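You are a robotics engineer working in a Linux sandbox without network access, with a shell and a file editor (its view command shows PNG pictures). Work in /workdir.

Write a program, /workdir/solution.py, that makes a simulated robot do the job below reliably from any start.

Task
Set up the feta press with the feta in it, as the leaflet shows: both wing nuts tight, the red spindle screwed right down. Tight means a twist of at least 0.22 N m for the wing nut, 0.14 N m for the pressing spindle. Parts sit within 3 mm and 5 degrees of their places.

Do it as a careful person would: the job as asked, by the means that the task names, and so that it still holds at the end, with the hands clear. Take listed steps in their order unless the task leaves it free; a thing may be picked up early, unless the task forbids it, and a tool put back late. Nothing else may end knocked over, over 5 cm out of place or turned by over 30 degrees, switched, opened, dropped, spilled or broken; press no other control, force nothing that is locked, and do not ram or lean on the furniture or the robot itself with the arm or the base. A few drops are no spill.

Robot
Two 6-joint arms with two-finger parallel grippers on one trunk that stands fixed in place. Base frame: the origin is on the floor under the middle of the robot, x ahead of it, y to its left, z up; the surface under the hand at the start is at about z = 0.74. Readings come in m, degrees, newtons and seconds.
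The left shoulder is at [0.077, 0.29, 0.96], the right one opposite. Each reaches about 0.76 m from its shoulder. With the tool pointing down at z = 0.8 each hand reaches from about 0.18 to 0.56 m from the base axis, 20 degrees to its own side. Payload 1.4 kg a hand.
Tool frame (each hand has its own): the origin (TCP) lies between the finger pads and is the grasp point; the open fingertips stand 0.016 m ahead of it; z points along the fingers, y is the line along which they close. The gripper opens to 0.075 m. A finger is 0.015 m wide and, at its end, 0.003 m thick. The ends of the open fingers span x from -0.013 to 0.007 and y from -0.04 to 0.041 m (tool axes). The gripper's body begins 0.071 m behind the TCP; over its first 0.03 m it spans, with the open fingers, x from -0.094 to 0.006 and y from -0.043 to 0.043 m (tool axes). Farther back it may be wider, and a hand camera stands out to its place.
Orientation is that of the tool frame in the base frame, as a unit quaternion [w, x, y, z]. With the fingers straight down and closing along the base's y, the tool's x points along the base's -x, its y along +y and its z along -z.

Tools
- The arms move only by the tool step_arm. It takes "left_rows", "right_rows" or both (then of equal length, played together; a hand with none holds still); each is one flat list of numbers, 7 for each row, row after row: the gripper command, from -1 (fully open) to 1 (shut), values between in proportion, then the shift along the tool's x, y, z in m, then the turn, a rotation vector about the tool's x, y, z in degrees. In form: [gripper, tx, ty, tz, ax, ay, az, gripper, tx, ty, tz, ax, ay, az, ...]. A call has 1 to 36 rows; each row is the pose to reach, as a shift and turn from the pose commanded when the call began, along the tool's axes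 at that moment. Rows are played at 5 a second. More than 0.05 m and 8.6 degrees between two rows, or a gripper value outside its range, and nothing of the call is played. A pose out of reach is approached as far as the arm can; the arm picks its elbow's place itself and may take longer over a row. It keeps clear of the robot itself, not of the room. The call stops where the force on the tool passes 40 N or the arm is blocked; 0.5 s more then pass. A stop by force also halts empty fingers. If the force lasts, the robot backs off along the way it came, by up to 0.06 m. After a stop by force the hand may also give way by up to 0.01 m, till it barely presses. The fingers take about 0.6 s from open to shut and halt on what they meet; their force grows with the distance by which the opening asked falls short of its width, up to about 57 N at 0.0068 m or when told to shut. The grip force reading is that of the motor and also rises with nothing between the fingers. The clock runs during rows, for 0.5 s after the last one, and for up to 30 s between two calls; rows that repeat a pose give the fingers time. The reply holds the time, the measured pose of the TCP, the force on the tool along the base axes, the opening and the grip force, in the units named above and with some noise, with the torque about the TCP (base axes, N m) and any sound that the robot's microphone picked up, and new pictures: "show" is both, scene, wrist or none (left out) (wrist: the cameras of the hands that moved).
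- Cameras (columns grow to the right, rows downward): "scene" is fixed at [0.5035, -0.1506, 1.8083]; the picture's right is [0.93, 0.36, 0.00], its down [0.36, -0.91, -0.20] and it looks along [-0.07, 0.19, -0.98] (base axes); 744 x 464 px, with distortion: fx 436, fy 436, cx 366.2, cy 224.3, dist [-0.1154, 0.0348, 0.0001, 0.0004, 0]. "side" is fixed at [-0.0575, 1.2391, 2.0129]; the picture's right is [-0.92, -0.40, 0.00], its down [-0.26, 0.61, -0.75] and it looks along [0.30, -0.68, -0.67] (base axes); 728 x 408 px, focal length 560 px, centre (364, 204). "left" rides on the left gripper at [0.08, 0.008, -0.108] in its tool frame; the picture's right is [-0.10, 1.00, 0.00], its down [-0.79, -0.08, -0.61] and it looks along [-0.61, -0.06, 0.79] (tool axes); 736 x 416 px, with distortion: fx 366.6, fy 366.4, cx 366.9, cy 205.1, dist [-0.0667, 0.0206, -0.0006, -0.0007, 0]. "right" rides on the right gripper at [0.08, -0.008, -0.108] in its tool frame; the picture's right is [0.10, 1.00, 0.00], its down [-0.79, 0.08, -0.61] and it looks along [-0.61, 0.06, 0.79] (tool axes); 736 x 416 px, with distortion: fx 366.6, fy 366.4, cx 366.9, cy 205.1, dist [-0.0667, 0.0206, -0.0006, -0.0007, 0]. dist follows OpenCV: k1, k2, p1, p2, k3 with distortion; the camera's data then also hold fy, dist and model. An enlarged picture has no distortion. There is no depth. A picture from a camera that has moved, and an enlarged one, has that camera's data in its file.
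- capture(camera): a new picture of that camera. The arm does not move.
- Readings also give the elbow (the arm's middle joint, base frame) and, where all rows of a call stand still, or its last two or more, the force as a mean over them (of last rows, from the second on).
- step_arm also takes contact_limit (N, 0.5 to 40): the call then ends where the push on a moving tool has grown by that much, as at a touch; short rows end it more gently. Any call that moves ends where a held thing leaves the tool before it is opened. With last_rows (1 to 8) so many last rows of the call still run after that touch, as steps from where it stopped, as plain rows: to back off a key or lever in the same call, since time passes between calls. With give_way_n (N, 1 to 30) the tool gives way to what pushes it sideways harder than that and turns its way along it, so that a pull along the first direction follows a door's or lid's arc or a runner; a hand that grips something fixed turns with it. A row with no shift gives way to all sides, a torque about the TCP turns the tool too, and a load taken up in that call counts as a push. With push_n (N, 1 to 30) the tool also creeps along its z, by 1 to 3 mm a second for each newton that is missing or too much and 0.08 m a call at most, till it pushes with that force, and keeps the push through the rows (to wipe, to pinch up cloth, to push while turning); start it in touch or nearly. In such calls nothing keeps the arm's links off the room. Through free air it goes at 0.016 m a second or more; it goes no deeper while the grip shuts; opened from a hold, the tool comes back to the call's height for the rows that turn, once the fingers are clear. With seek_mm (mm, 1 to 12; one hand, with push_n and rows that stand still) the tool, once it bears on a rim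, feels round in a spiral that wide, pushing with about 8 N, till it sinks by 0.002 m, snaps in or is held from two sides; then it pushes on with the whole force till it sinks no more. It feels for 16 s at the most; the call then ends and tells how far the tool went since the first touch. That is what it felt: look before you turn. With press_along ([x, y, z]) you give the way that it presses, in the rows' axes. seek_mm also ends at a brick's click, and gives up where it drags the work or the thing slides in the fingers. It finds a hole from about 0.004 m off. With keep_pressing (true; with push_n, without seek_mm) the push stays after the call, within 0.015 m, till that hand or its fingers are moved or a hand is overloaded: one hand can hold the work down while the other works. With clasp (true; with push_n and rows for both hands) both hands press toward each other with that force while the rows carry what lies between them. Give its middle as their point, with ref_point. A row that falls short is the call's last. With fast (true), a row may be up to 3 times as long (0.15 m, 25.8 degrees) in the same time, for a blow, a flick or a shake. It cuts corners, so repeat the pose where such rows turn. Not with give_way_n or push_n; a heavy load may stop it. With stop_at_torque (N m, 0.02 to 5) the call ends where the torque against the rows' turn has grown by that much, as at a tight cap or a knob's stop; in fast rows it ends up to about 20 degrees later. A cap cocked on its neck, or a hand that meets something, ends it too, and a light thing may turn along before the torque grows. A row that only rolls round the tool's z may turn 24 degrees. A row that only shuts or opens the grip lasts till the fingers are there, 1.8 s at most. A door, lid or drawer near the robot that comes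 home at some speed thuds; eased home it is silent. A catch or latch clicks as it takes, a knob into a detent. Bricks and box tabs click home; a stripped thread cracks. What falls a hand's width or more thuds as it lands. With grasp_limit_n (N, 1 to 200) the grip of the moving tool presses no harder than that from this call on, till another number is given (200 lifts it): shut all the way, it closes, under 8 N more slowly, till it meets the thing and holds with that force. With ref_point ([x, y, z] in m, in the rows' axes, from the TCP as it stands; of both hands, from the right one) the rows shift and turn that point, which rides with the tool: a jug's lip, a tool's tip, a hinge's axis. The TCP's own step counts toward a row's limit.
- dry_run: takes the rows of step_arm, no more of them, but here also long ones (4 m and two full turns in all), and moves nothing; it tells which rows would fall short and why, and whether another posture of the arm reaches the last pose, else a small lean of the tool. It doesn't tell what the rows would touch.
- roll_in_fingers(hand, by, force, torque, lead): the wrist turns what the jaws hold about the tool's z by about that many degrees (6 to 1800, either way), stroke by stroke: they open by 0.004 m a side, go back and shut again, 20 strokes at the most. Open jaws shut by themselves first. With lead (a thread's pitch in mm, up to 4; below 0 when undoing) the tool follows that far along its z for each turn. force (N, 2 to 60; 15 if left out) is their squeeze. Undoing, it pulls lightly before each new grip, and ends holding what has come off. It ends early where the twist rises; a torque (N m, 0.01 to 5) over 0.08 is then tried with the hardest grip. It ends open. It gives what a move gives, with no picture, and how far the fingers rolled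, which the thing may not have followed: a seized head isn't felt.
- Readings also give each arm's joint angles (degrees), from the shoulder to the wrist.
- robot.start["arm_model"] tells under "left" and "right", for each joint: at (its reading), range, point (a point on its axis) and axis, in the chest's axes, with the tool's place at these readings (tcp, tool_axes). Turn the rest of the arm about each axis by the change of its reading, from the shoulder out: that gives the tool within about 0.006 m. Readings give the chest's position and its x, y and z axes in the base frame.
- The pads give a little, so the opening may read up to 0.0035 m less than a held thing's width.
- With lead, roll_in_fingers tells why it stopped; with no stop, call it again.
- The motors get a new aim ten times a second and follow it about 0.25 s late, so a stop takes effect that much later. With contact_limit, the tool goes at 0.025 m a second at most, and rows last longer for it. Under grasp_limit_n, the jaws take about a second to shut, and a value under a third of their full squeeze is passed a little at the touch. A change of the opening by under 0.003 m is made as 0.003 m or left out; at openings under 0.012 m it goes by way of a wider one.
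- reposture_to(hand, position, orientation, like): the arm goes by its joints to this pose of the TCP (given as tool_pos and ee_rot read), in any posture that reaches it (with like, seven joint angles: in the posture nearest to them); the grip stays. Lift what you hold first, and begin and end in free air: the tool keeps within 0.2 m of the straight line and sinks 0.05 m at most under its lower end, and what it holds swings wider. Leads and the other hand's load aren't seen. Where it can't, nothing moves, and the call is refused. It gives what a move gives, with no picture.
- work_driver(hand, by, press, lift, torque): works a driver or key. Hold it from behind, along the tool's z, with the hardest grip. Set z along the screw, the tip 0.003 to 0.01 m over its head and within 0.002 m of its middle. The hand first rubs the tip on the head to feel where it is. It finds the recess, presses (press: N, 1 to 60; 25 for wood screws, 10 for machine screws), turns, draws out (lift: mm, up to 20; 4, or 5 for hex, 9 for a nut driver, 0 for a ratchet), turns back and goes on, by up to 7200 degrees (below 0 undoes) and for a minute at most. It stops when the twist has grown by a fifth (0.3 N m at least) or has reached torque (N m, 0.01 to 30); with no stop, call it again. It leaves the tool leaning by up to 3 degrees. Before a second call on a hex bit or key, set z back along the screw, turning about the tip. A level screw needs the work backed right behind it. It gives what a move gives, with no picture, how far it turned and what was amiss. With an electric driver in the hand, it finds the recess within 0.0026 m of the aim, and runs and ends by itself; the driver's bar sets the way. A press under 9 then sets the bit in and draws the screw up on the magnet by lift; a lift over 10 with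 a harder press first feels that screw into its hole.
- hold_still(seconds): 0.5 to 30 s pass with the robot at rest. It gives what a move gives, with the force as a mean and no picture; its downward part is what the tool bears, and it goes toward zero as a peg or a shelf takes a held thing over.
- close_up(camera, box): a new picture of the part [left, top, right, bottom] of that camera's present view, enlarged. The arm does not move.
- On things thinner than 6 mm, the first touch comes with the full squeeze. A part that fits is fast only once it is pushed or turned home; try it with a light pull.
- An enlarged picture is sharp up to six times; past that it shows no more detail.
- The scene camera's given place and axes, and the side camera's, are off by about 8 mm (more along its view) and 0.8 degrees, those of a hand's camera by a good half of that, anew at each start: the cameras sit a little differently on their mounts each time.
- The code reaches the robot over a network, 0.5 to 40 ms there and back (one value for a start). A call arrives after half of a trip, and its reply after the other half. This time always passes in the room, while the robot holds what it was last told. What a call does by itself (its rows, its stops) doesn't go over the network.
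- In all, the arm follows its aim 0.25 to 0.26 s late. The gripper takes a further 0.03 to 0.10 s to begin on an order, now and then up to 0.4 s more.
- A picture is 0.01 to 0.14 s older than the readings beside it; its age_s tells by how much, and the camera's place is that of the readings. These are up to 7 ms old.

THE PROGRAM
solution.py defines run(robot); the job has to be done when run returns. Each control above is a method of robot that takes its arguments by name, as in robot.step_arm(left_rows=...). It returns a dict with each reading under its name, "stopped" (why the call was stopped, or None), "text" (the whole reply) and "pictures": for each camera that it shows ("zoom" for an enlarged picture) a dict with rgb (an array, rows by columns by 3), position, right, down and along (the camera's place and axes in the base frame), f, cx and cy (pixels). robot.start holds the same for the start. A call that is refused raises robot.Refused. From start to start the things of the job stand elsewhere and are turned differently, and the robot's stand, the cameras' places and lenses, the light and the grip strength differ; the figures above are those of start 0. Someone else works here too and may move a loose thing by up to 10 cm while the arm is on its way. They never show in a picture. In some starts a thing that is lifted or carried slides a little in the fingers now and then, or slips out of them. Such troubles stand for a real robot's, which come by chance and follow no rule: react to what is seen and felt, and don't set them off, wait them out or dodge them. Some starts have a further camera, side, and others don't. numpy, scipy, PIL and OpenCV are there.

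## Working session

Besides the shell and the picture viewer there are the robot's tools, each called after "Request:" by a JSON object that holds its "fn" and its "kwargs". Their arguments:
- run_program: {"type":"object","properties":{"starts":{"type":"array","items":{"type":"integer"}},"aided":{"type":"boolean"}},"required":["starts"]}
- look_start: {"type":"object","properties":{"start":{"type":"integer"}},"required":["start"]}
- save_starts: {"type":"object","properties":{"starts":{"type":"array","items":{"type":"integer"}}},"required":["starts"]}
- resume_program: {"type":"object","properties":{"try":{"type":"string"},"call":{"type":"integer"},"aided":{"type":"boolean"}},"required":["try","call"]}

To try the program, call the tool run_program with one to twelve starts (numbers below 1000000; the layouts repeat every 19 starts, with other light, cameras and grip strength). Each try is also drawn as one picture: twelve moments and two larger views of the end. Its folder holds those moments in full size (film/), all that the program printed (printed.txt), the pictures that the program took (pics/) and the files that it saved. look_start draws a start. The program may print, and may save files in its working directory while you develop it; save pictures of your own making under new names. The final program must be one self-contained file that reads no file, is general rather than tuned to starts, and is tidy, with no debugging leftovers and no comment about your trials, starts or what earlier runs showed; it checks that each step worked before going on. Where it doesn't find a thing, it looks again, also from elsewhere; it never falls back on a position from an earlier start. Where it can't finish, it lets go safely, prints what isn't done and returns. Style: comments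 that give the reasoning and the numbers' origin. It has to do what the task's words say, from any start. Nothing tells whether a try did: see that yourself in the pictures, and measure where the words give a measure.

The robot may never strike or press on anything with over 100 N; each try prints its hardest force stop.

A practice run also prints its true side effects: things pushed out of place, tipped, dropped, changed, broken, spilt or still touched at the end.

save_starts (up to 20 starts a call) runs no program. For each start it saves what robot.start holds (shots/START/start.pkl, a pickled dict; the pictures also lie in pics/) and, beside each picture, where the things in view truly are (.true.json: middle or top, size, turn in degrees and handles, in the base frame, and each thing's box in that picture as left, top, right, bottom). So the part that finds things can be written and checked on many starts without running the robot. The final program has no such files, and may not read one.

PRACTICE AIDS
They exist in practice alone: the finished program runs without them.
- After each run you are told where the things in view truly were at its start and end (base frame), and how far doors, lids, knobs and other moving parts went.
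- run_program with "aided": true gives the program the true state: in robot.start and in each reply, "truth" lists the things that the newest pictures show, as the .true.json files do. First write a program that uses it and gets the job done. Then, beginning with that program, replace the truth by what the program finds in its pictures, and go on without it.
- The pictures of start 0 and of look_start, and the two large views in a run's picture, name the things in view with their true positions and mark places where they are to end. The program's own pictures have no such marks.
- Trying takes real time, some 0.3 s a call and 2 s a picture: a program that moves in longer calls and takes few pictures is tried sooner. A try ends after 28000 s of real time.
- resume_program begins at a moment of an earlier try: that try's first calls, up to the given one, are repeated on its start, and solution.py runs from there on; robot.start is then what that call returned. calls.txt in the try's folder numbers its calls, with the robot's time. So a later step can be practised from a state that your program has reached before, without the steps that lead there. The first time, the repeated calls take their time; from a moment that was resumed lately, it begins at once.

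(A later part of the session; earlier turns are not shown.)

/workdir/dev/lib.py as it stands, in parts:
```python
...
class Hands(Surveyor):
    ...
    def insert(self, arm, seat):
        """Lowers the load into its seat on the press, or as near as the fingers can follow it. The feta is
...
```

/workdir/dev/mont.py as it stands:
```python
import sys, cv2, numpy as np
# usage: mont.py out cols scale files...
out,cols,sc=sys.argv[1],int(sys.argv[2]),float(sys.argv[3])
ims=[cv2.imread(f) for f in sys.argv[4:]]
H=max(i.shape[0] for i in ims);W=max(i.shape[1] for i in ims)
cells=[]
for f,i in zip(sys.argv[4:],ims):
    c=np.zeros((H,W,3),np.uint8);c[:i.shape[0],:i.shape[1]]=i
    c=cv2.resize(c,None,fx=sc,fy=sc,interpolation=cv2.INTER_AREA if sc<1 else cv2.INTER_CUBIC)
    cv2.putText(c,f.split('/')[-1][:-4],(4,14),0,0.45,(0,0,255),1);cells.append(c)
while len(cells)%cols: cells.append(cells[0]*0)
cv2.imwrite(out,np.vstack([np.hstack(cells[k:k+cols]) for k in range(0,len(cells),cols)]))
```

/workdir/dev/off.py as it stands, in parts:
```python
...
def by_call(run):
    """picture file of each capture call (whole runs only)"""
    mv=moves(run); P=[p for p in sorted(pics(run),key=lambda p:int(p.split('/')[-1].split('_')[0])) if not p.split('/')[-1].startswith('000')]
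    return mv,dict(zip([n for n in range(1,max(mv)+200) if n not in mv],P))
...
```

```bash
cd /workdir; dev/lg 040_start112 440 508 165 | grep -v "steer miss\|route rows\|see mould\|see base\|see tube\|see bar\|see green" | head -90; ls runs/040_start112/ov | grep nut | tr '\n' ' '
```

```text
 440 749.8 step r 2 p [445.8 8.3 895.8] q [38 53 45 71 13 -44] w31.5 g56 F [1.7, 1.8, -0.3] M [-0.03, -0.01, 0.0] 
 441 750.8 step r 2 p [447.6 9.9 899.3] q [38 53 45 71 14 -44] w31.5 g57 F [0.8, 0.4, -0.9] M [-0.02, 0.02, 0.0] 
 442 750.8 aim [-0.1 -0.2 29.9 -0. -0.1 0.] stray 0.3 infingers [0.5 -0.7 -1.2 2.6 -0.1 -0.7]
 443 753.4 step r 2 {'contact_limit': 4} p [447.7 9.7 869.5] q [38 52 53 63 14 -44] w31.5 g56 F [0.1, 0.5, -0.7] M [-0.1, -0.02, 0.07] STOP stopped in row 2 (right h
 443 753.4 >> release right 
 444 754.3 step r 1 p [447.8 9.8 869.9] q [38 52 53 63 14 -44] w38.5 g0 F [-0.9, -0.45, -0.23] M [0.0, -0.02, -0.03] 
 445 755.3 step r 2 p [450.7 -1.3 907.7] q [37 51 46 71 14 -45] w38.5 g0 F [-2.2, -0.7, -0.7] M [-0.02, -0.04, -0.01] 
 446 755.3 EST bar[0.3, -0.4, 110.7, -0.0] dra[0.0, 0.1, 27.9, -0.1] mou[-0.5, 0.2, 34.5, -0.1] pla[0.2, 0.3, 74.6, -0.0] tub[87.3, 0.1, 24.9, -60.0] tub[-88.0, 0.0,
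 446 755.3 TRU tra[0.1, -1.0, 33.0]-1 dra[0.1, -1.0, 42.0]+0 mou[0.1, -1.0, 61.0]+0 fet[2.2, -2.9, 54.0]+0 pla[0.1, -1.0, 89.0]+0 bar[1.0, 0.1, 117.0]+0 tub[-88.2, -
 446 755.3 CHECKPOINT nut1 after call 446
 446 755.3 >> start_thread nut 
 446 755.3 leg nut right grasp [0. 12. 16.5] z [0.0, -1.0, -0.0] y [1.0, 0.0, 0.0] via [290.6 49.8 748.5] cpu 12.3
 446 755.3 >> take right nut 
 447 773.6 step r 24 p [351.8 -297.7 850.1] q [-7 15 118 43 1 53] w38.5 g0 F [-0.7, 0.1, 1.3] M [0.06, -0.04, 0.01] 
 448 773.6 see nut right f366 True [0.64 0.97 n173] [0.79 1.00 n178] d [-2.4 -3.3 -0.7 4.6 -11.4 -1.2]
 449 773.6 see nut right f1433 True [0.79 0.96 n175] d [-0.2 0. 0.4 2.7 -2.4 1.2]
 449 773.6 !! take the nut lies otherwise than planned
 449 773.6 !! start_thread the nut lies otherwise than planned
 449 773.6 TROUBLE the nut lies otherwise than planned
 449 773.6 >> recover 
 449 773.6 >> start_thread nut 
 449 773.6 leg nut right grasp [3.6 11. 19.6] z [-0.3, -0.92, -0.26] y [0.95, -0.31, 0.0] via [389.1 259.7 755.4] cpu 3.7
 449 773.6 >> take right nut 
 450 779.4 step r 5 p [359.7 -311.1 844.5] q [-14 28 105 55 9 47] w38.5 g0 F [-0.92, 0.07, 0.25] M [-0.01, 0.02, 0.0] 
 451 779.4 see nut right f366 True [0.80 1.00 n188] [0.81 0.99 n179] d [-2. 1.7 0.3 -0.1 0.1 0.]
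 452 779.4 see nut right f1437 True [0.70 1.00 n188] d [-0. 0.1 0.2 0.2 -0.3 0.2]
 453 780.8 step r 1 {'grasp_limit_n': 200} p [359.4 -311.5 843.9] q [-14 28 106 55 9 47] w54.5 g0 F [0.27, -0.48, 0.25] M [0.01, 0.01, -0.02] 
 454 781.9 step r 3 p [355.1 -306.2 797.1] q [-13 33 110 45 9 47] w54.5 g0 F [0.0, -0.7, 0.2] M [0.02, 0.05, -0.02] 
 455 781.9 see nut right f366 True [0.80 1.00 n187] [0.81 1.00 n178] d [0.4 -0.2 0.2 0. 0.1 -0.2]
 456 781.9 see nut right f1369 True [0.76 1.00 n187] d [0.1 0. 0.3 0.3 -0. 0.1]
 457 783.3 step r 2 p [354.7 -305.4 791.7] q [-13 34 111 44 10 47] w54.5 g0 F [0.2, 0.0, 1.0] M [-0.01, -0.01, 0.01] 
 458 784.9 step r 2 {'contact_limit': 5} p [350.6 -302.8 771.6] q [-13 36 113 39 10 47] w54.5 g0 F [-1.2, 0.2, 0.5] M [0.0, 0.02, 0.04] 
 459 785.8 step r 2 p [352. -302.3 771.9] q [-13 36 113 39 10 48] w54.5 g0 F [-1.5, 0.7, 1.5] M [-0.03, 0.0, 0.02] 
 460 786.8 step r 2 {'contact_limit': 3} p [351.7 -301.8 771.] q [-13 36 113 39 10 48] w54.5 g0 F [0.4, -0.4, 2.2] M [-0.02, -0.04, -0.08] STOP stopped in row 2 (rig
 461 787.9 step r 2 {'contact_limit': 3} p [351.7 -301.3 771.1] q [-13 36 113 40 10 48] w54.5 g0 F [2.0, -1.6, 2.5] M [0.02, -0.05, -0.04] STOP stopped in row 2 (rig
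 462 789.4 step r 1 {'grasp_limit_n': 7} p [352. -301.6 771.1] q [-13 36 113 40 10 48] w40.5 g5 F [0.02, -0.5, 0.82] M [0.0, 0.04, -0.01] 
 463 790.4 step r 2 p [351.9 -301.7 794.9] q [-13 33 112 44 10 48] w40.5 g5 F [0.0, 0.5, -0.4] M [0.02, -0.03, -0.02] 
 464 790.4 see nut right f366 True [0.78 1.00 n167] [0.79 1.00 n179] d [0.1 -0.2 -0.5 -0.3 -0.3 -0.2]
 465 790.4 see nut right f1266 True [0.75 1.00 n168] d [-0.1 0.2 0.6 0.7 0.2 0.2]
 465 790.4 taken [0.3 -0. -1. -0.3 -0.1 -0.1]
 465 790.4 leg nut right grasp [3.3 9.9 19.6] z [-0.3, -0.92, -0.26] y [0.95, -0.31, -0.0] via [389.1 259.7 755.4] cpu 3.9
 465 790.4 >> hover right 
 466 801.2 step r 36 p [484.4 -4. 957.3] q [38 30 75 37 -15 30] w11.1 g0 F [-0.8, -1.1, -0.3] M [0.03, -0.03, 0.02] STOP stopped in row 24 (right hand): the held thi
 466 801.2 text: heard: thud
 466 801.2 !! hover the nut has slipped
 466 801.2 !! start_thread the nut has slipped
 466 801.2 TROUBLE the nut has slipped
 466 801.2 >> recover 
 466 801.2 >> shed right
 467 803.7 hold l 0 {'seconds': 2} p [98.7 566.6 1003.4] q [80 6 93 81 0 1] w23.9 g0 F [-0.13, -0.31, -0.21] M [0.0, -0.01, -0.02] 
 468 804.9 step r 1 p [483.9 -4.7 956.7] q [38 30 75 37 -15 30] w74.6 g0 F [0.24, 0.57, -0.06] M [-0.02, -0.01, -0.03] 
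 469 805.8 step r 2 p [463. -7.6 989.8] q [40 26 75 42 -16 30] w74.6 g0 F [0.2, 1.7, 0.6] M [0.0, -0.04, 0.02] 
 469 805.8 >> find_again nut 
 469 805.8 >> find_on_press nut
 470 812.4 step r 30 p [97.9 -532.8 1005.9] q [-82 5 94 81 0 -1] w74.6 g0 F [0.05, -0.9, 0.27] M [0.01, -0.01, -0.01] 
 471 818.2 step l 26 p [359.5 7.3 933.] q [-44 34 70 71 14 -58] w23.9 g0 F [-0.13, -0.35, 0.25] M [0.0, 0.0, 0.02] 
 472 818.2 see nut out of sight
 473 827.7 step l 20 p [455.1 120.8 933.4] q [-25 38 63 74 -12 64] w23.9 g0 F [-0.82, 0.34, -0.37] M [0.0, -0.01, 0.02] 
 474 827.7 see nut out of sight
 474 827.7 >> take_stock nut
 475 839.8 step l 36 p [196.4 566.1 990.9] q [61 12 88 79 -2 13] w23.9 g0 F [0.0, 0.4, -1.1] M [-0.02, 0.01, 0.01] 
 476 842.5 step l 11 p [97.2 565.6 1002.] q [81 5 94 80 0 1] w23.9 g0 F [-0.04, 0.91, 0.55] M [0.06, 0.02, 0.0] 
 486 842.5 see spindle scene f1699 True [0.80 0.98 n191] [0.80 0.98 n191] d [-0. -0. -0. 0. -0. -0.]
 486 842.5 see nut scene f1699 True [0.66 0.88 n159] [0.63 0.95 n159] d [-0. 0. 0. -0. 0. 0.]
 486 842.5 see nut scene f1699 True [0.65 0.80 n181] [0.66 0.79 n209] d [-0. -0.1 -0. -0. 0. -0.1]
 486 842.5 >> start_thread nut 
 487 866.2 step r 36 p [622. -91.9 834.2] q [19 49 77 6 9 -6] w74.6 g0 F [-0.5, -0.2, 0.9] M [0.03, 0.02, -0.01] 
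 488 867.1 step r 2 p [620.4 -93.8 809.3] q [19 51 79 2 9 -6] w74.6 g0 F [-0.6, 0.2, 0.7] M [-0.02, 0.0, -0.03] 
 489 867.1 see nut right f366 True [0.48 0.40 n216] [0.66 0.87 n207] d [10. 36.9 8.2 -7.3 0.2 3.8]
 490 867.1 see nut right f1449 False [0.29 0.85 n208] d [0. 0. 0. 0. -0. -0.]
 490 867.1 !! start_thread the nut can't be brought to its place from where it seems to be
 490 867.1 TROUBLE the nut can't be brought to its place from where it seems to be
 490 867.1 >> recover 
 490 867.1 >> find_again nut 
 490 867.1 >> take_stock nut
 491 887.0 step r 36 p [105. -539. 997.5] q [-81 6 94 79 1 -2] w74.6 g0 F [0.5, -1.3, -0.2] M [0.02, 0.02, 0.0] 
 492 888.2 step r 3 p [103.7 -533.6 1002.5] q [-81 6 94 80 0 -1] w74.6 g0 F [0.14, -0.77, -0.07] M [-0.01, 0.0, 0.02] 
 502 888.2 see spindle scene f1699 True [0.79 0.99 n191] [0.79 0.99 n191] d [-0. -0. -0. 0. -0. -0.]
 502 888.2 see nut scene f1699 True [0.65 0.88 n159] [0.64 0.94 n159] d [-0. 0. 0. -0. 0. 0.]
 502 888.2 >> search nut 
 503 896.7 step r 32 p [564.6 -105.7 889.] q [21 43 68 36 6 -6] w74.6 g0 F [0.1, 0.1, -0.2] M [0.02, -0.01, -0.02] 
 504 896.7 see nut right f366 True [0.71 0.99 n221] [0.73 0.99 n223] d [0.7 0.4 -0.3 -0. 0.1 0.8]
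 504 896.7 >> start_thread nut 
 505 914.0 step r 10 p [613.4 -78.2 811.5] q [21 50 80 2 7 -5] w74.6 g0 F [0.3, -0.2, 0.3] M [-0.05, -0.01, 0.02] 
 506 914.0 see nut right f366 True [0.62 0.74 n211] [0.69 0.78 n219] d [22.1 15.5 5.1 0.4 -1.3 -5.]
 507 914.0 see nut right f1451 False [0.28 0.83 n210] d [0. 0. -0. 0. -0. -0.]
 507 914.0 !! start_thread the nut can't be brought to its place from where it seems to be
 507 914.0 TROUBLE the nut can't be brought to its place from where it seems to be
 507 914.0 >> recover 
 507 914.0 >> find_again nut 
0448_nut.jpg 0451_nut.jpg 0455_nut.jpg 0464_nut.jpg 0489_nut.jpg 0490_nut.jpg 0504_nut.jpg 0506_nut.jpg 0507_nut.jpg 0521_nut.jpg 0522_nut.jpg 0537_nut.jpg 0538_nut.jpg 0552_nut.jpg 0554_nut.jpg 0555_nut.jpg 0570_nut.jpg 0571_nut.jpg 0586_nut.jpg 0587_nut.jpg 0601_nut.jpg 0603_nut.jpg 0604_nut.jpg 0619_nut.jpg 0620_nut.jpg 0635_nut.jpg 0636_nut.jpg 0650_nut.jpg 0652_nut.jpg 0653_nut.jpg 0668_nut.jpg 0669_nut.jpg 0684_nut.jpg 0685_nut.jpg 
```

```bash
cd /workdir; R=runs/040_start112; python3 - <<'EOF'
import sys; sys.path.insert(0,'dev')
from off import *
mv,P=by_call('040_start112'); print(P[472],P[474],P[476+1])
import shutil
shutil.copy(P[472],'/tmp/a472.png'); shutil.copy(P[474],'/tmp/a474.png')
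for n in range(477,487): print(n,P[n].split('/')[-1],end=' ')
shutil.copy(P[477],'/tmp/a477.png')
EOF
python3 dev/mont.py /tmp/m.png 2 1 /tmp/a472.png /tmp/a474.png /tmp/a477.png $R/ov/0504_nut.jpg
```

```text
/workdir/runs/040_start112/pics/514_left.png /workdir/runs/040_start112/pics/516_left.png /workdir/runs/040_start112/pics/519_scene.png
477 519_scene.png 478 520_zoom.png 479 521_zoom.png 480 522_zoom.png 481 523_zoom.png 482 524_zoom.png 483 525_zoom.png 484 526_zoom.png 485 527_zoom.png 486 528_zoom.png 
```

View /tmp/m.png

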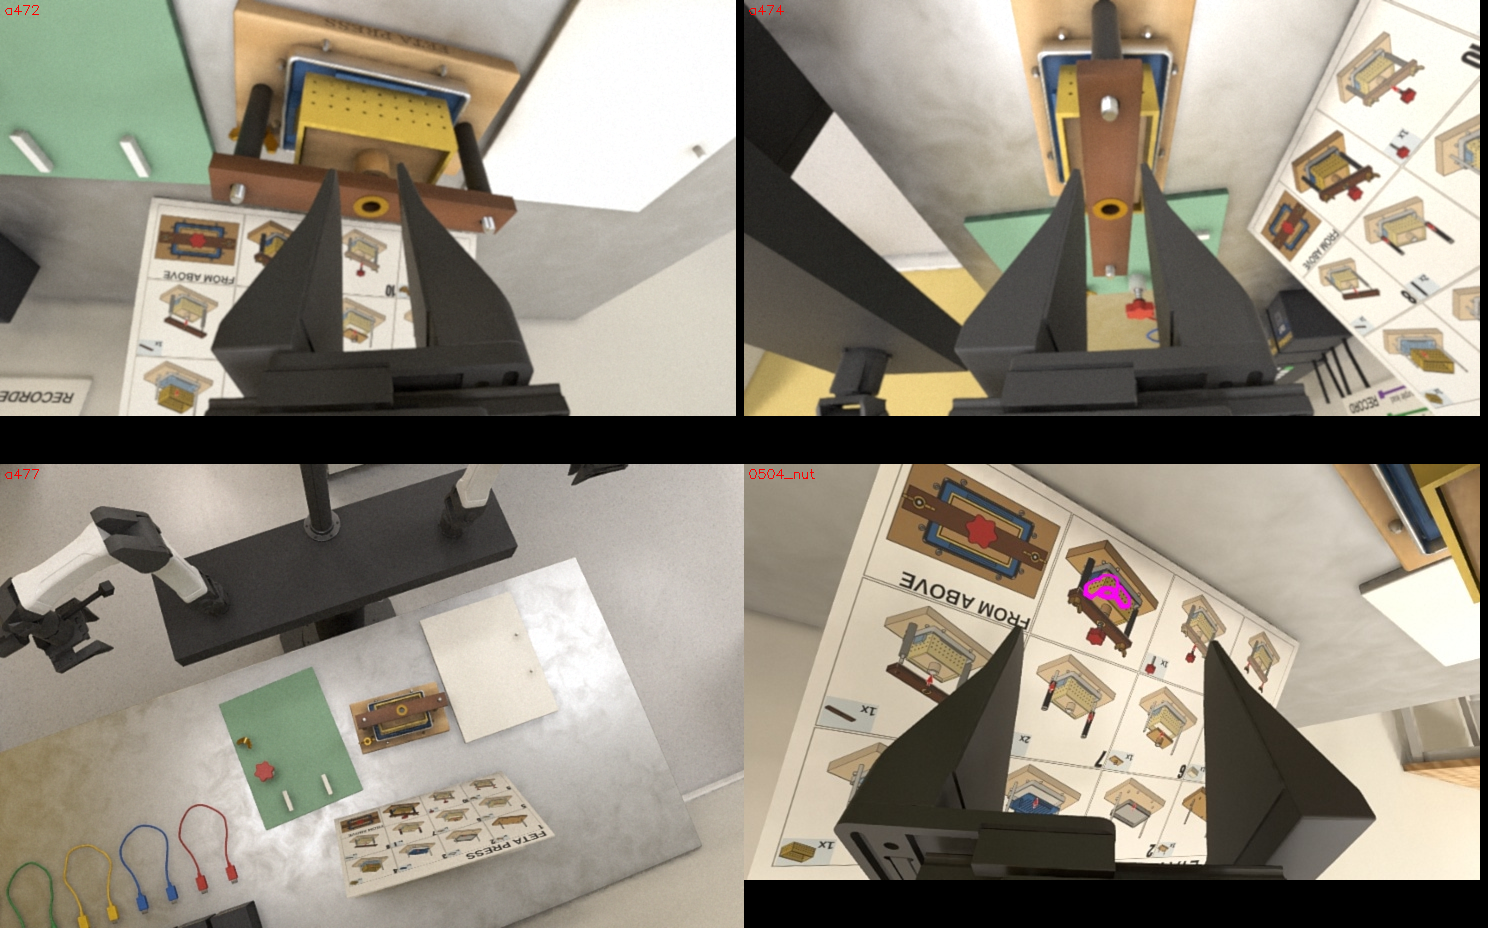

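```bash
cd /workdir; dev/lg 040_start117 552 568 200 | grep -v "steer miss\|see mould\|see tube\|see bar\|see green" | head -50; grep "565 .*step" runs/040_start117/log.txt | cut -c100-500
```

```text
 552 811.5 step l 2 p [503.6 228.8 885.3] q [-6 54 46 76 -3 -25] w59.4 g0 F [-0.5, 0.6, -0.4] M [0.01, 0.0, -0.02] 
 553 812.5 step l 2 p [501.5 228.4 883.6] q [-6 54 48 75 -3 -25] w59.4 g0 F [3.4, -0.5, 0.7] M [0.01, 0.02, -0.01] 
 554 813.6 step l 1 {'grasp_limit_n': 60} p [502.8 228.3 885.1] q [-6 53 48 75 -3 -25] w15.7 g55 F [1.9, -0.26, 1.36] M [0.1, 0.08, -0.03] 
 555 815.0 step l 25 {'stop_at_torque': 0.33} p [503.7 229. 885.1] q [-8 55 45 76 -2 -12] w15.1 g55 F [0.0, 0.3, 0.0] M [-0.12, -0.08, -0.16] STOP stopped in row 4 (left hand): the torque grew by the 
 555 815.0 ### stroke roll -25..-12 lean 0 z 21.2 True
 556 816.1 step l 1 p [503.3 228.4 885.4] q [-8 55 45 76 -2 -13] w59.4 g0 F [-0.64, 0.28, -0.28] M [0.0, -0.04, 0.01] 
 557 817.2 step l 2 p [539.5 222.6 920.6] q [-8 58 30 79 -3 -13] w59.4 g0 F [-4.0, 0.8, -2.0] M [-0.09, -0.35, 0.01] 
 558 817.2 see nut left f366 True [0.70 0.53 n223] [0.70 0.53 n223] d [-0.8 -0. 1.1 -0.2 -0.8 8.8]
 559 817.2 see nut left f969 False [0.23 0.30 n222] d [0. 0. 0. 0. -0. 0.]
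 559 817.2 CHECKPOINT nut-1 after call 559
 559 817.2 >> drag
 559 817.2 plan_drag left grasp [-92.3 -2.5 53.7] z [0.43, 0.25, -0.87] from [461.4 164.7] 47 to [398. 122.3] 41 stretch 0.422
 559 817.2 route rows 30 cpu 0.1
 560 823.2 step l 30 p [522.9 215. 928.] q [-9 55 33 81 -2 -12] w59.4 g0 F [2.1, -0.2, -0.2] M [-0.03, -0.25, 0.0] 
 560 823.2 text: left hand out of reach, approached as far as the arm can: row 2 (row 2: joint 4 at its end (1 is at the shoulder); short by 0.014 m and 4.0 degrees)
 560 823.2 route rows 28 cpu 0.1
 561 829.4 step l 28 p [357.8 83.6 880.2] q [-51 50 68 82 19 48] w59.4 g0 F [0.2, 0.3, -0.4] M [-0.01, -0.03, -0.02] 
 561 829.4 route rows 7 cpu 0.1
 562 831.5 step l 7 p [389.7 74.4 874.1] q [-49 54 62 80 24 48] w59.4 g0 F [-1.4, -6.5, 12.7] M [0.14, 0.3, 0.22] 
 563 831.5 see base left f366 True [0.29 0.41 n243] [0.58 0.74 n206] d [-22.5 1.3 -2.8 -0.5 2.6 -0.8]
 564 832.9 step l 1 {'grasp_limit_n': 200} p [380.8 78.3 874.4] q [-49 54 62 82 22 48] w31.6 g1 F [-4.95, -7.57, 11.89] M [0.12, 0.2, 0.17] 
 565 833.8 step l 3 p [376.8 83.1 876.5] q [-50 52 66 80 24 48] w31.3 g0 F [-0.6, -6.1, 7.4] M [0.09, 0.11, 0.05] STOP stopped in row 3 (left hand): the force on the tool passed its limit at 50 N (the
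 565 833.8 text: stops so far: 1, the hardest at 50 N
 565 833.8 !! drag the arm was stopped on its way
 565 833.8 TROUBLE the arm was stopped on its way
 565 833.8 >> recover 
 565 833.8 >> take_stock
 565 833.8 route rows 34 cpu 0.1
 566 841.3 step l 34 p [97.5 536.1 989.8] q [81 6 97 78 0 1] w31.3 g0 F [0.01, -0.19, -0.07] M [0.02, 0.05, 0.01] 
 566 841.3 text: stops so far: 1, the hardest at 50 N
4] M [0.09, 0.11, 0.05] STOP stopped in row 3 (left hand): the force on the tool passed its limit at 50 N (the readings are from after the 
```

```bash
cd /workdir; dev/lg 040_start115 60 122 150 | grep  "aim\|contact\|>>\|!!\|leg\|see base" | head -90
```

```text
 61 119.2 leg tray left grasp [-17.8 45.6 21.2] z [-0.5, -0.02, -0.87] y [0.02, -1.0, 0.01] direct cpu 0.1
 61 119.2 >> hover left 
 63 124.8 see base left f366 True [0.78 0.98 n328] [0.78 0.98 n328] d [2. 2. 0.9 -0. -0.4 0.4]
 63 124.8 aim [-86.4 80.4 120.9 -0.3 0. -0.4] stray 118.6 infingers [1.2 0.6 0.6 0.8 0.3 0.6]
 65 127.3 aim [0.6 -0. 122.4 -0.3 -0.5 0.1] stray 0.8 infingers [1.6 0.7 0.3 0.7 0.3 0.5]
 65 127.3 >> insert left 
 65 127.3 >> line_up left 
 70 131.6 see base left f366 True [0.81 0.87 n71] [0.81 0.85 n68] d [0.3 0.1 1.6 0.3 -0.4 -0.]
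 70 131.6 aim [-0.2 -0.1 11.9 0.4 0.3 0.] stray 0.3 infingers [1.8 0.7 0. 0.7 0.3 0.4]
 71 133.4 step l 2 {'contact_limit': 4} p [457.1 76.4 788.3] q [-34 50 78 48 30 -80] w2.6 g32 F [-0.4, -0.2, -0.3] M [-0.04, -0.07, 0.01] 
 72 133.4 see base left f366 True [0.80 0.81 n88] [0.81 1.00 n90] d [-0.3 0.8 -0.4 0.1 0.1 0.1]
 72 133.4 aim [-0.9 -0.8 2.7 0.4 0.3 -0.2] stray 1.4 infingers [1.9 0.7 -0. 0.7 0.3 0.4]
 74 134.9 see base left f366 True [0.75 0.90 n82] [0.76 0.66 n85] d [1. -0.1 0.3 0. -0.1 0.1]
 74 134.9 aim [-3.1 -0.6 15.5 0.4 0.5 -0.3] stray 3.5 infingers [1.9 0.7 -0.1 0.8 0.2 0.4]
 74 134.9 >> line_up left 
 79 139.0 see base left f366 True [0.83 0.86 n70] [0.83 0.89 n70] d [-0.1 -0. -0. -0. -0. 0.1]
 79 139.0 aim [0.1 -0.1 13. 0.1 -0.1 -0.1] stray 0.4 infingers [2.1 0.7 -0.3 0.9 0.2 0.4]
 80 140.8 step l 2 {'contact_limit': 4} p [459.1 78.1 792.] q [-33 49 78 48 30 -80] w2.6 g32 F [-0.4, 1.0, -0.9] M [0.03, -0.05, 0.0] STOP stopped in 
 81 140.8 see base left f366 True [0.74 0.79 n88] [0.79 0.92 n88] d [-0.5 -0.3 -0. 0. 0. -0.]
 81 140.8 aim [0.8 1.7 5.6 0.9 -0.7 -0.1] stray 2.0 infingers [2.1 0.7 -0.2 0.9 -0.4 0.4]
 83 142.2 see base left f366 True [0.77 0.82 n85] [0.78 0.83 n83] d [0.6 0.1 0.1 0. -0.1 0.1]
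 83 142.2 aim [-0.2 1.4 16.7 1.1 -0.6 -0.2] stray 1.7 infingers [2.3 0.6 -0.1 0.9 -0.6 0.4]
 83 142.2 >> line_up left 
 88 146.4 aim [2.4 -0.5 12.1 -0.1 -0.1 -0.] stray 2.5 infingers [2.6 0.6 -0.2 1.1 -0.6 0.4]
 89 147.9 step l 2 {'contact_limit': 4} p [462.2 76.4 792.3] q [-33 50 77 49 29 -80] w2.6 g32 F [-1.2, -0.2, 2.0] M [0.07, -0.07, -0.01] STOP stopped 
 90 147.9 aim [2.6 -0.5 6.2 0.1 -0.1 -0.2] stray 2.9 infingers [2.6 0.7 -0.4 1. -0.8 0.4]
 92 149.1 see base left f366 True [0.79 1.00 n71] [0.78 1.00 n70] d [-0.1 -0. 0.1 -0. -0. -0.1]
 92 149.1 aim [3.1 0.2 16.9 0.1 -0.2 0.1] stray 3.2 infingers [2.8 0.6 -0.4 1.1 -0.9 0.4]
 92 149.1 >> line_up left 
 97 153.3 see base left f366 True [0.80 0.80 n81] [0.80 0.80 n81] d [-0.4 0.2 -0. 0. -0. -0.]
 97 153.3 aim [0.5 1.1 14.5 -0.1 -0.2 -0.1] stray 1.3 infingers [2.9 0.6 -0.4 1.2 -0.9 0.4]
 98 155.2 step l 2 {'contact_limit': 4} p [460.5 79.4 792.2] q [-33 50 77 49 29 -80] w2.6 g31 F [-0.4, -0.9, 0.8] M [0.08, -0.06, 0.03] STOP stopped i
 99 155.2 see base left f366 True [0.78 1.00 n78] [0.78 1.00 n79] d [0.3 0.5 -0.1 0. 0. 0.2]
 99 155.2 aim [0.8 1.5 6.3 0.6 -0.4 -0.1] stray 1.9 infingers [2.9 0.6 -0.5 1. -1.2 0.5]
 101 156.7 see base left f366 True [0.79 0.91 n83] [0.79 0.83 n83] d [0.9 0.5 0.2 0. -0.1 0.]
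 101 156.7 aim [-0.4 1.6 17.1 0.7 -0.4 -0.2] stray 1.9 infingers [3. 0.6 -0.4 1.1 -1.3 0.4]
 101 156.7 >> line_up left 
 106 161.1 aim [-1.2 -1.2 12.7 -0.3 -0.1 -0.1] stray 1.8 infingers [3. 0.6 -0.4 1.3 -1.3 0.4]
 111 165.1 see base left f366 True [0.77 0.88 n78] [0.77 0.87 n79] d [-0.2 0.6 0.1 -0. -0. 0.]
 111 165.1 aim [-1.4 0.3 12.8 0.3 -0.1 0.1] stray 1.5 infingers [3.1 0.6 -0.3 1.3 -1.3 0.3]
 112 166.8 step l 2 {'contact_limit': 4} p [458.7 79.7 792.1] q [-33 50 77 50 29 -80] w2.6 g32 F [-0.6, 1.0, -1.5] M [-0.04, -0.08, 0.02] STOP stopped
 113 166.8 see base left f366 True [0.77 1.00 n91] [0.77 1.00 n89] d [-0.6 -0.6 -0. 0. 0. -0.1]
 113 166.8 aim [-1.1 2.4 6.4 1. -0.4 0.1] stray 2.7 infingers [3. 0.6 -0.2 1.2 -1.8 0.4]
 115 168.2 see base left f366 True [0.77 1.00 n94] [0.78 1.00 n94] d [0.6 0.4 0.1 0. -0.1 0.3]
 115 168.2 aim [-2.6 2.8 16.3 1.2 -0.3 0.] stray 3.9 infingers [3. 0.6 -0.1 1.2 -1.9 0.3]
 115 168.2 >> line_up left 
 118 170.7 aim [0.3 -2. 12.7 -0.2 -0. 0.2] stray 2.3 infingers [3.1 0.6 -0.1 1.3 -2. 0.4]
 119 172.2 step l 2 {'contact_limit': 4} p [461.3 76.5 793.3] q [-32 50 75 51 28 -80] w2.6 g32 F [-1.9, 0.7, -0.7] M [0.01, -0.08, 0.03] STOP stopped 
 120 172.2 see base left f366 True [0.76 0.88 n73] [0.83 0.89 n63] d [-0.4 0.1 -0. -0. 0. -0.1]
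 120 172.2 aim [1. -1.4 7.5 0.4 -0.1 0.2] stray 2.1 infingers [3. 0.7 -0.1 1.2 -2.2 0.4]
 122 173.6 see base left f366 True [0.81 0.92 n78] [0.81 0.92 n78] d [0.8 0.1 0.2 -0. -0.1 0.1]
 122 173.6 aim [-1.1 -0.5 16. 0.6 0. 0.1] stray 1.4 infingers [3.1 0.6 -0. 1.3 -2.3 0.4]
 122 173.6 !! insert the tray doesn't go down into its place
 122 173.6 !! stack the tray doesn't go down into its place
 122 173.6 >> recover 
 122 173.6 >> stack tray 
 122 173.6 leg tray left grasp [-21.3 46.6 20.6] z [-0.46, -0.02, -0.89] y [0.02, -1.0, 0.02] direct cpu 0.1
 122 173.6 >> hover left 
```

```bash
cd /workdir; ls; ls dev dev/src; wc -l dev/src/*.py; cat dev/mk.sh; cat dev/stub.py; cat dev/ed.py
```

```text
dev
pics
runs
shots
solution.py
start0
dev:
__pycache__
ba0.py
ba1.pkl
ba1.py
col0.pkl
col0.py
dv.py
ed.py
err0.py
err1.py
err2.py
err3.py
fin0.pkl
fin0.py
lay0.py
lg
lib.py
lib0.py
log.txt
mk.sh
mkworld.py
mod0.py
mont.py
mv0.py
mv1.py
mv2.py
mv3.py
mv4.py
mv5.py
mv6.py
mv7.py
off.py
plot.py
src
src_bak_ctx11
src_ctx2
src_ctx6
src_ctx7
src_ctx8a
src_ctx9a
stats.py
stub.py
t_fit.py
t_fix.py
t_plan.py
t_scan.py
t_survey.py
t_tray.py
t_tray2.py
t_tray3.py
tru.py
x0.py
x1.py
x2.py
x3.py
x4.py
x5.py
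x6.py
xs.py

dev/src:
p00_head.py
p10_shape.py
p20_parts.py
p30_picture.py
p40_world.py
p50_survey.py
p60_plan.py
p70_rig.py
p80_handle.py
p82_drag.py
p85_screw.py
p90_job.py
    80 dev/src/p00_head.py
   133 dev/src/p10_shape.py
    97 dev/src/p20_parts.py
   255 dev/src/p30_picture.py
   288 dev/src/p40_world.py
   116 dev/src/p50_survey.py
   256 dev/src/p60_plan.py
   390 dev/src/p70_rig.py
   288 dev/src/p80_handle.py
   112 dev/src/p82_drag.py
   152 dev/src/p85_screw.py
   177 dev/src/p90_job.py
  2344 total
#!/bin/bash
# concatenates the pieces into dev/lib.py
cd /workdir/dev && cat src/p*.py > lib.tmp && mv lib.tmp lib.py
import sys; sys.path.insert(0,'/workdir/dev')
import dv
def run(robot): dv.main(robot)
def sub(f,a,b,c=1):
    import glob
    f=glob.glob('/workdir/dev/src/'+f+'*')[0]
    s=open(f).read(); assert a in s,(f,a); open(f,'w').write(s.replace(a,b,c))
def swap(f,a,b,new):
    """replaces from the start of a up to the start of b (None: the end)"""
    import glob
    f=glob.glob('/workdir/dev/src/'+f+'*')[0]
    s=open(f).read(); i=s.index(a); j=len(s) if b is None else s.index(b,i+1); open(f,'w').write(s[:i]+new+s[j:])
```

```bash
cd /workdir; cat dev/src/p90*.py
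```

```text
# --------------------------------------------------------------------------------------
# The job
# --------------------------------------------------------------------------------------
# In the leaflet's order. For each kind, in mm: what guides it, its height on that, how far above that
# its guides begin, from how high it may be let go, and how far off the base's middle it may end.
STACK = {"tray": ("base", 25, 5.7, 2, 2.3), "drain": ("base", 28, 14.6, 5, 2), "mould": ("base", 34, 21.5, 2, 2),
         "feta": ("mould", 0, 55, 36, 12), "plate": ("mould", 40.3, 14.7, 2, 3), "tube": ("base", 25, 109, 10, 3), "bar": ("base", 111, 23, 3, 3)}


STEPS_OF_LEAFLET = [("tray", 0), ("drain", 0), ("mould", 0), ("feta", 0), ("plate", 0), ("tube", 1), ("tube", -1), ("bar", 0),
                    ("nut", 1), ("nut", -1), ("spindle", 0)]  # with the side, for what goes on a rod


class Job(Fitter):
    def __init__(self, robot):
        super().__init__(robot)
        self.undone, self.loose = list(STEPS_OF_LEAFLET), []

    def seats_for(self, thing, side):
        guide, *sizes = STACK[thing.kind]
        height, entry, fall, within = np.array(sizes) * MM
        return [Seat(self.world.all(guide)[0], pose((side * ROD_X, 0, height), rot(Z, yaw)), entry, fall, within)
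                for yaw in range(0, 360, 30 if side else 180)]

    def bed(self, thing, seat):
        """Notes that what sits in its seat is level and at that seat's height, which pictures tell least well."""
        off = gap(seat.T, thing.T) * [1, 1, 0, 0, 0, 1] * (thing.kind not in ("feta", "tube"))
        self.world.reset(thing, nudge(seat.T, off), spread((0.6, 0.6, 0.3), (0.2, 0.2, 0.5)), self.world.base)

    def stack(self, thing, side):
        seats = self.seats_for(thing, side)
        seat = next((seat for seat in seats if thing.parent is self.world.base and sits(thing, seat)), None)
        if seat is None:
            arm, seat = self.fetch(thing, seats)
            self.insert(arm, seat)
            self.release(arm, seat)
        if not sits(thing, seat):
            aside, above, turn = misfit(thing, seat)
            raise Trouble(f"the {thing.kind} sits {aside / MM:.1f} mm aside, {above / MM:.1f} mm high and {turn:.1f} degrees askew")
        self.bed(thing, seat)

    def mount(self, thing, side):
        if thing not in self.world.things:
            self.find_again(thing)
        self.bring_within_reach()
        if thing.kind in STACK:
            return self.stack(thing, side)
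        if not on_thread(thing):
            self.start_thread(thing, side)
        self.screw_down(thing, side)

    def centre_mould(self):
        """The feta and the plate may have pushed the mould aside on their way in, and with their own play in it
        would then be 3 mm off. They follow it back."""
        mould = self.world.all("mould")[0]
        seat = min(self.seats_for(mould, 0), key=lambda seat: stray(mould, seat.T))

        def astray():
            return misfit(mould, seat)[0] > 1.3 * MM

        for _ in range(3):
            leg = (astray() or isinstance(mould.parent, Arm)) and next_leg(self.world, mould, [seat])
            if not leg:
                break
            arm, grasp, width, _ = leg
            if not arm.held:
                self.stir(mould)
                self.look_over_press(arm)
                if not astray():
                    break
                self.take(arm, mould, grasp, width, lift=3 * MM)
            self.steer(arm, moved(seat.T @ inv(mould.local), up=1.5 * MM), 0.5 * MM)
            self.release(arm, seat)
            self.bed(mould, seat)

    def over_press(self, thing):
        """Whether this is a part that is believed to be on the base."""
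        base = self.world.base
        at = apply(inv(base.T) @ thing.T, thing.shape.middle)
        return thing is not base and thing in self.world.things and (np.abs(at[:2]) < base.shape.points.max(0)[:2]).all()

    def find_on_press(self, thing):
        """Looks from two sides whether the thing is on the press: dropped into its place, where it was believed
        to be, or anywhere."""
        world, base, (kind, side) = self.world, self.world.base, self.undone[0]
        arm = min((arm for arm in self.arms if not arm.held), key=lambda arm: np.linalg.norm(HIP[arm.hand] - base.T[:3, 3]))
        guesses = [(inv(base.T) @ thing.T, spread(10, 12))] * int(self.over_press(thing))
        if guesses and thing.kind == kind in STACK:
            seat = min(self.seats_for(thing, side), key=lambda seat: stray(thing, seat.T))
            guesses.insert(0, (inv(base.T) @ seat.T, spread(6, 14 if kind == "feta" else 3)))
        for roll in (-60, 60):
            picture, (x, y) = self.look_over_press(arm, roll, thing), base.T[:2, 3]
            for guess, slack in guesses:
                world.reset(thing, base.T @ guess, spread(1, 2), base)
                if self.look_at(arm, thing, STILL, slack, picture=picture):
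                    return True
            if self.discover(thing, picture, arm.camera, (x - 0.14, x + 0.14, y - 0.14, y + 0.14), on=base):
                return True
        return False

    def find_again(self, thing, wary=False):
        """Finds a lost thing. What has moved it may have moved others as well. wary: the scene camera may have
        mistaken something for it, so only a close look counts."""
        world, near = self.world, thing.T[:3, 3]
        if self.over_press(thing) and self.find_on_press(thing):
            return
        picture = self.take_stock(thing)
        if not ((not wary and self.discover(thing, picture, world.scene)) or self.search(thing, near)
                or (thing is not world.base and self.find_on_press(thing))):
            raise Lost(thing, "isn't to be found")

    def recover(self, trouble, again):
        """again: whether the last tries have failed too; then a load is put down, to be taken anew."""
        lost = getattr(trouble, "thing", None)
        for arm in self.arms:
            if arm.held and (arm.held is lost or again):
                self.shed(arm)
        if isinstance(trouble, Blocked):
            self.take_stock()
        if lost:
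            self.find_again(lost, again)

    def persist(self, step, *arguments, tries=15):
        """Runs a step till it works, putting right between the tries what can be put right."""
        trouble = None
        for k in range(tries):
            try:
                if trouble:
                    self.recover(trouble, k % 3 == 0)
                return step(*arguments)
            except Trouble as error:
                trouble = error
        raise trouble

    def prepare(self):
        self.loose = [thing for thing in self.persist(self.survey, tries=2) if thing is not self.world.base]
        for arm in self.arms:
            self.persist(self.calibrate, arm)
        for thing in self.loose:  # what hasn't been seen yet may stand in the fingers' way
            if thing not in self.world.things:
                self.persist(self.search, thing, thing.T[:3, 3])
        for spindle in self.world.all("spindle"):
            if not self.world.all("holder"):
                self.persist(self.look_for, Thing(self.world, "holder", spindle.T, LYING), spindle.T[:3, 3])

    def assemble(self):
        while self.undone:
            kind, side = self.undone[0]
            thing = max((t for t in self.loose if t.kind == kind), key=lambda t: t in self.world.things)
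            self.persist(self.mount, thing, side)
            if kind == "plate":
                self.persist(self.centre_mould)
            self.loose.remove(thing)
            self.undone.pop(0)

    def stand_clear(self):
        for arm in self.arms:
            if arm.held:
                self.shed(arm)
        for arm in self.arms:
            self.park(arm)


def run(robot):
    job = Job(robot)
    try:
        job.prepare()
        job.assemble()
        print("The press is set up.")
    except Trouble as trouble:
        print(f"Stopped, since {trouble}. Not done: {', '.join(kind for kind, _ in job.undone)}.")
    try:
        job.persist(job.stand_clear, tries=3)
    except Trouble as trouble:
        print(f"The hands may not be clear, since {trouble}.")
```

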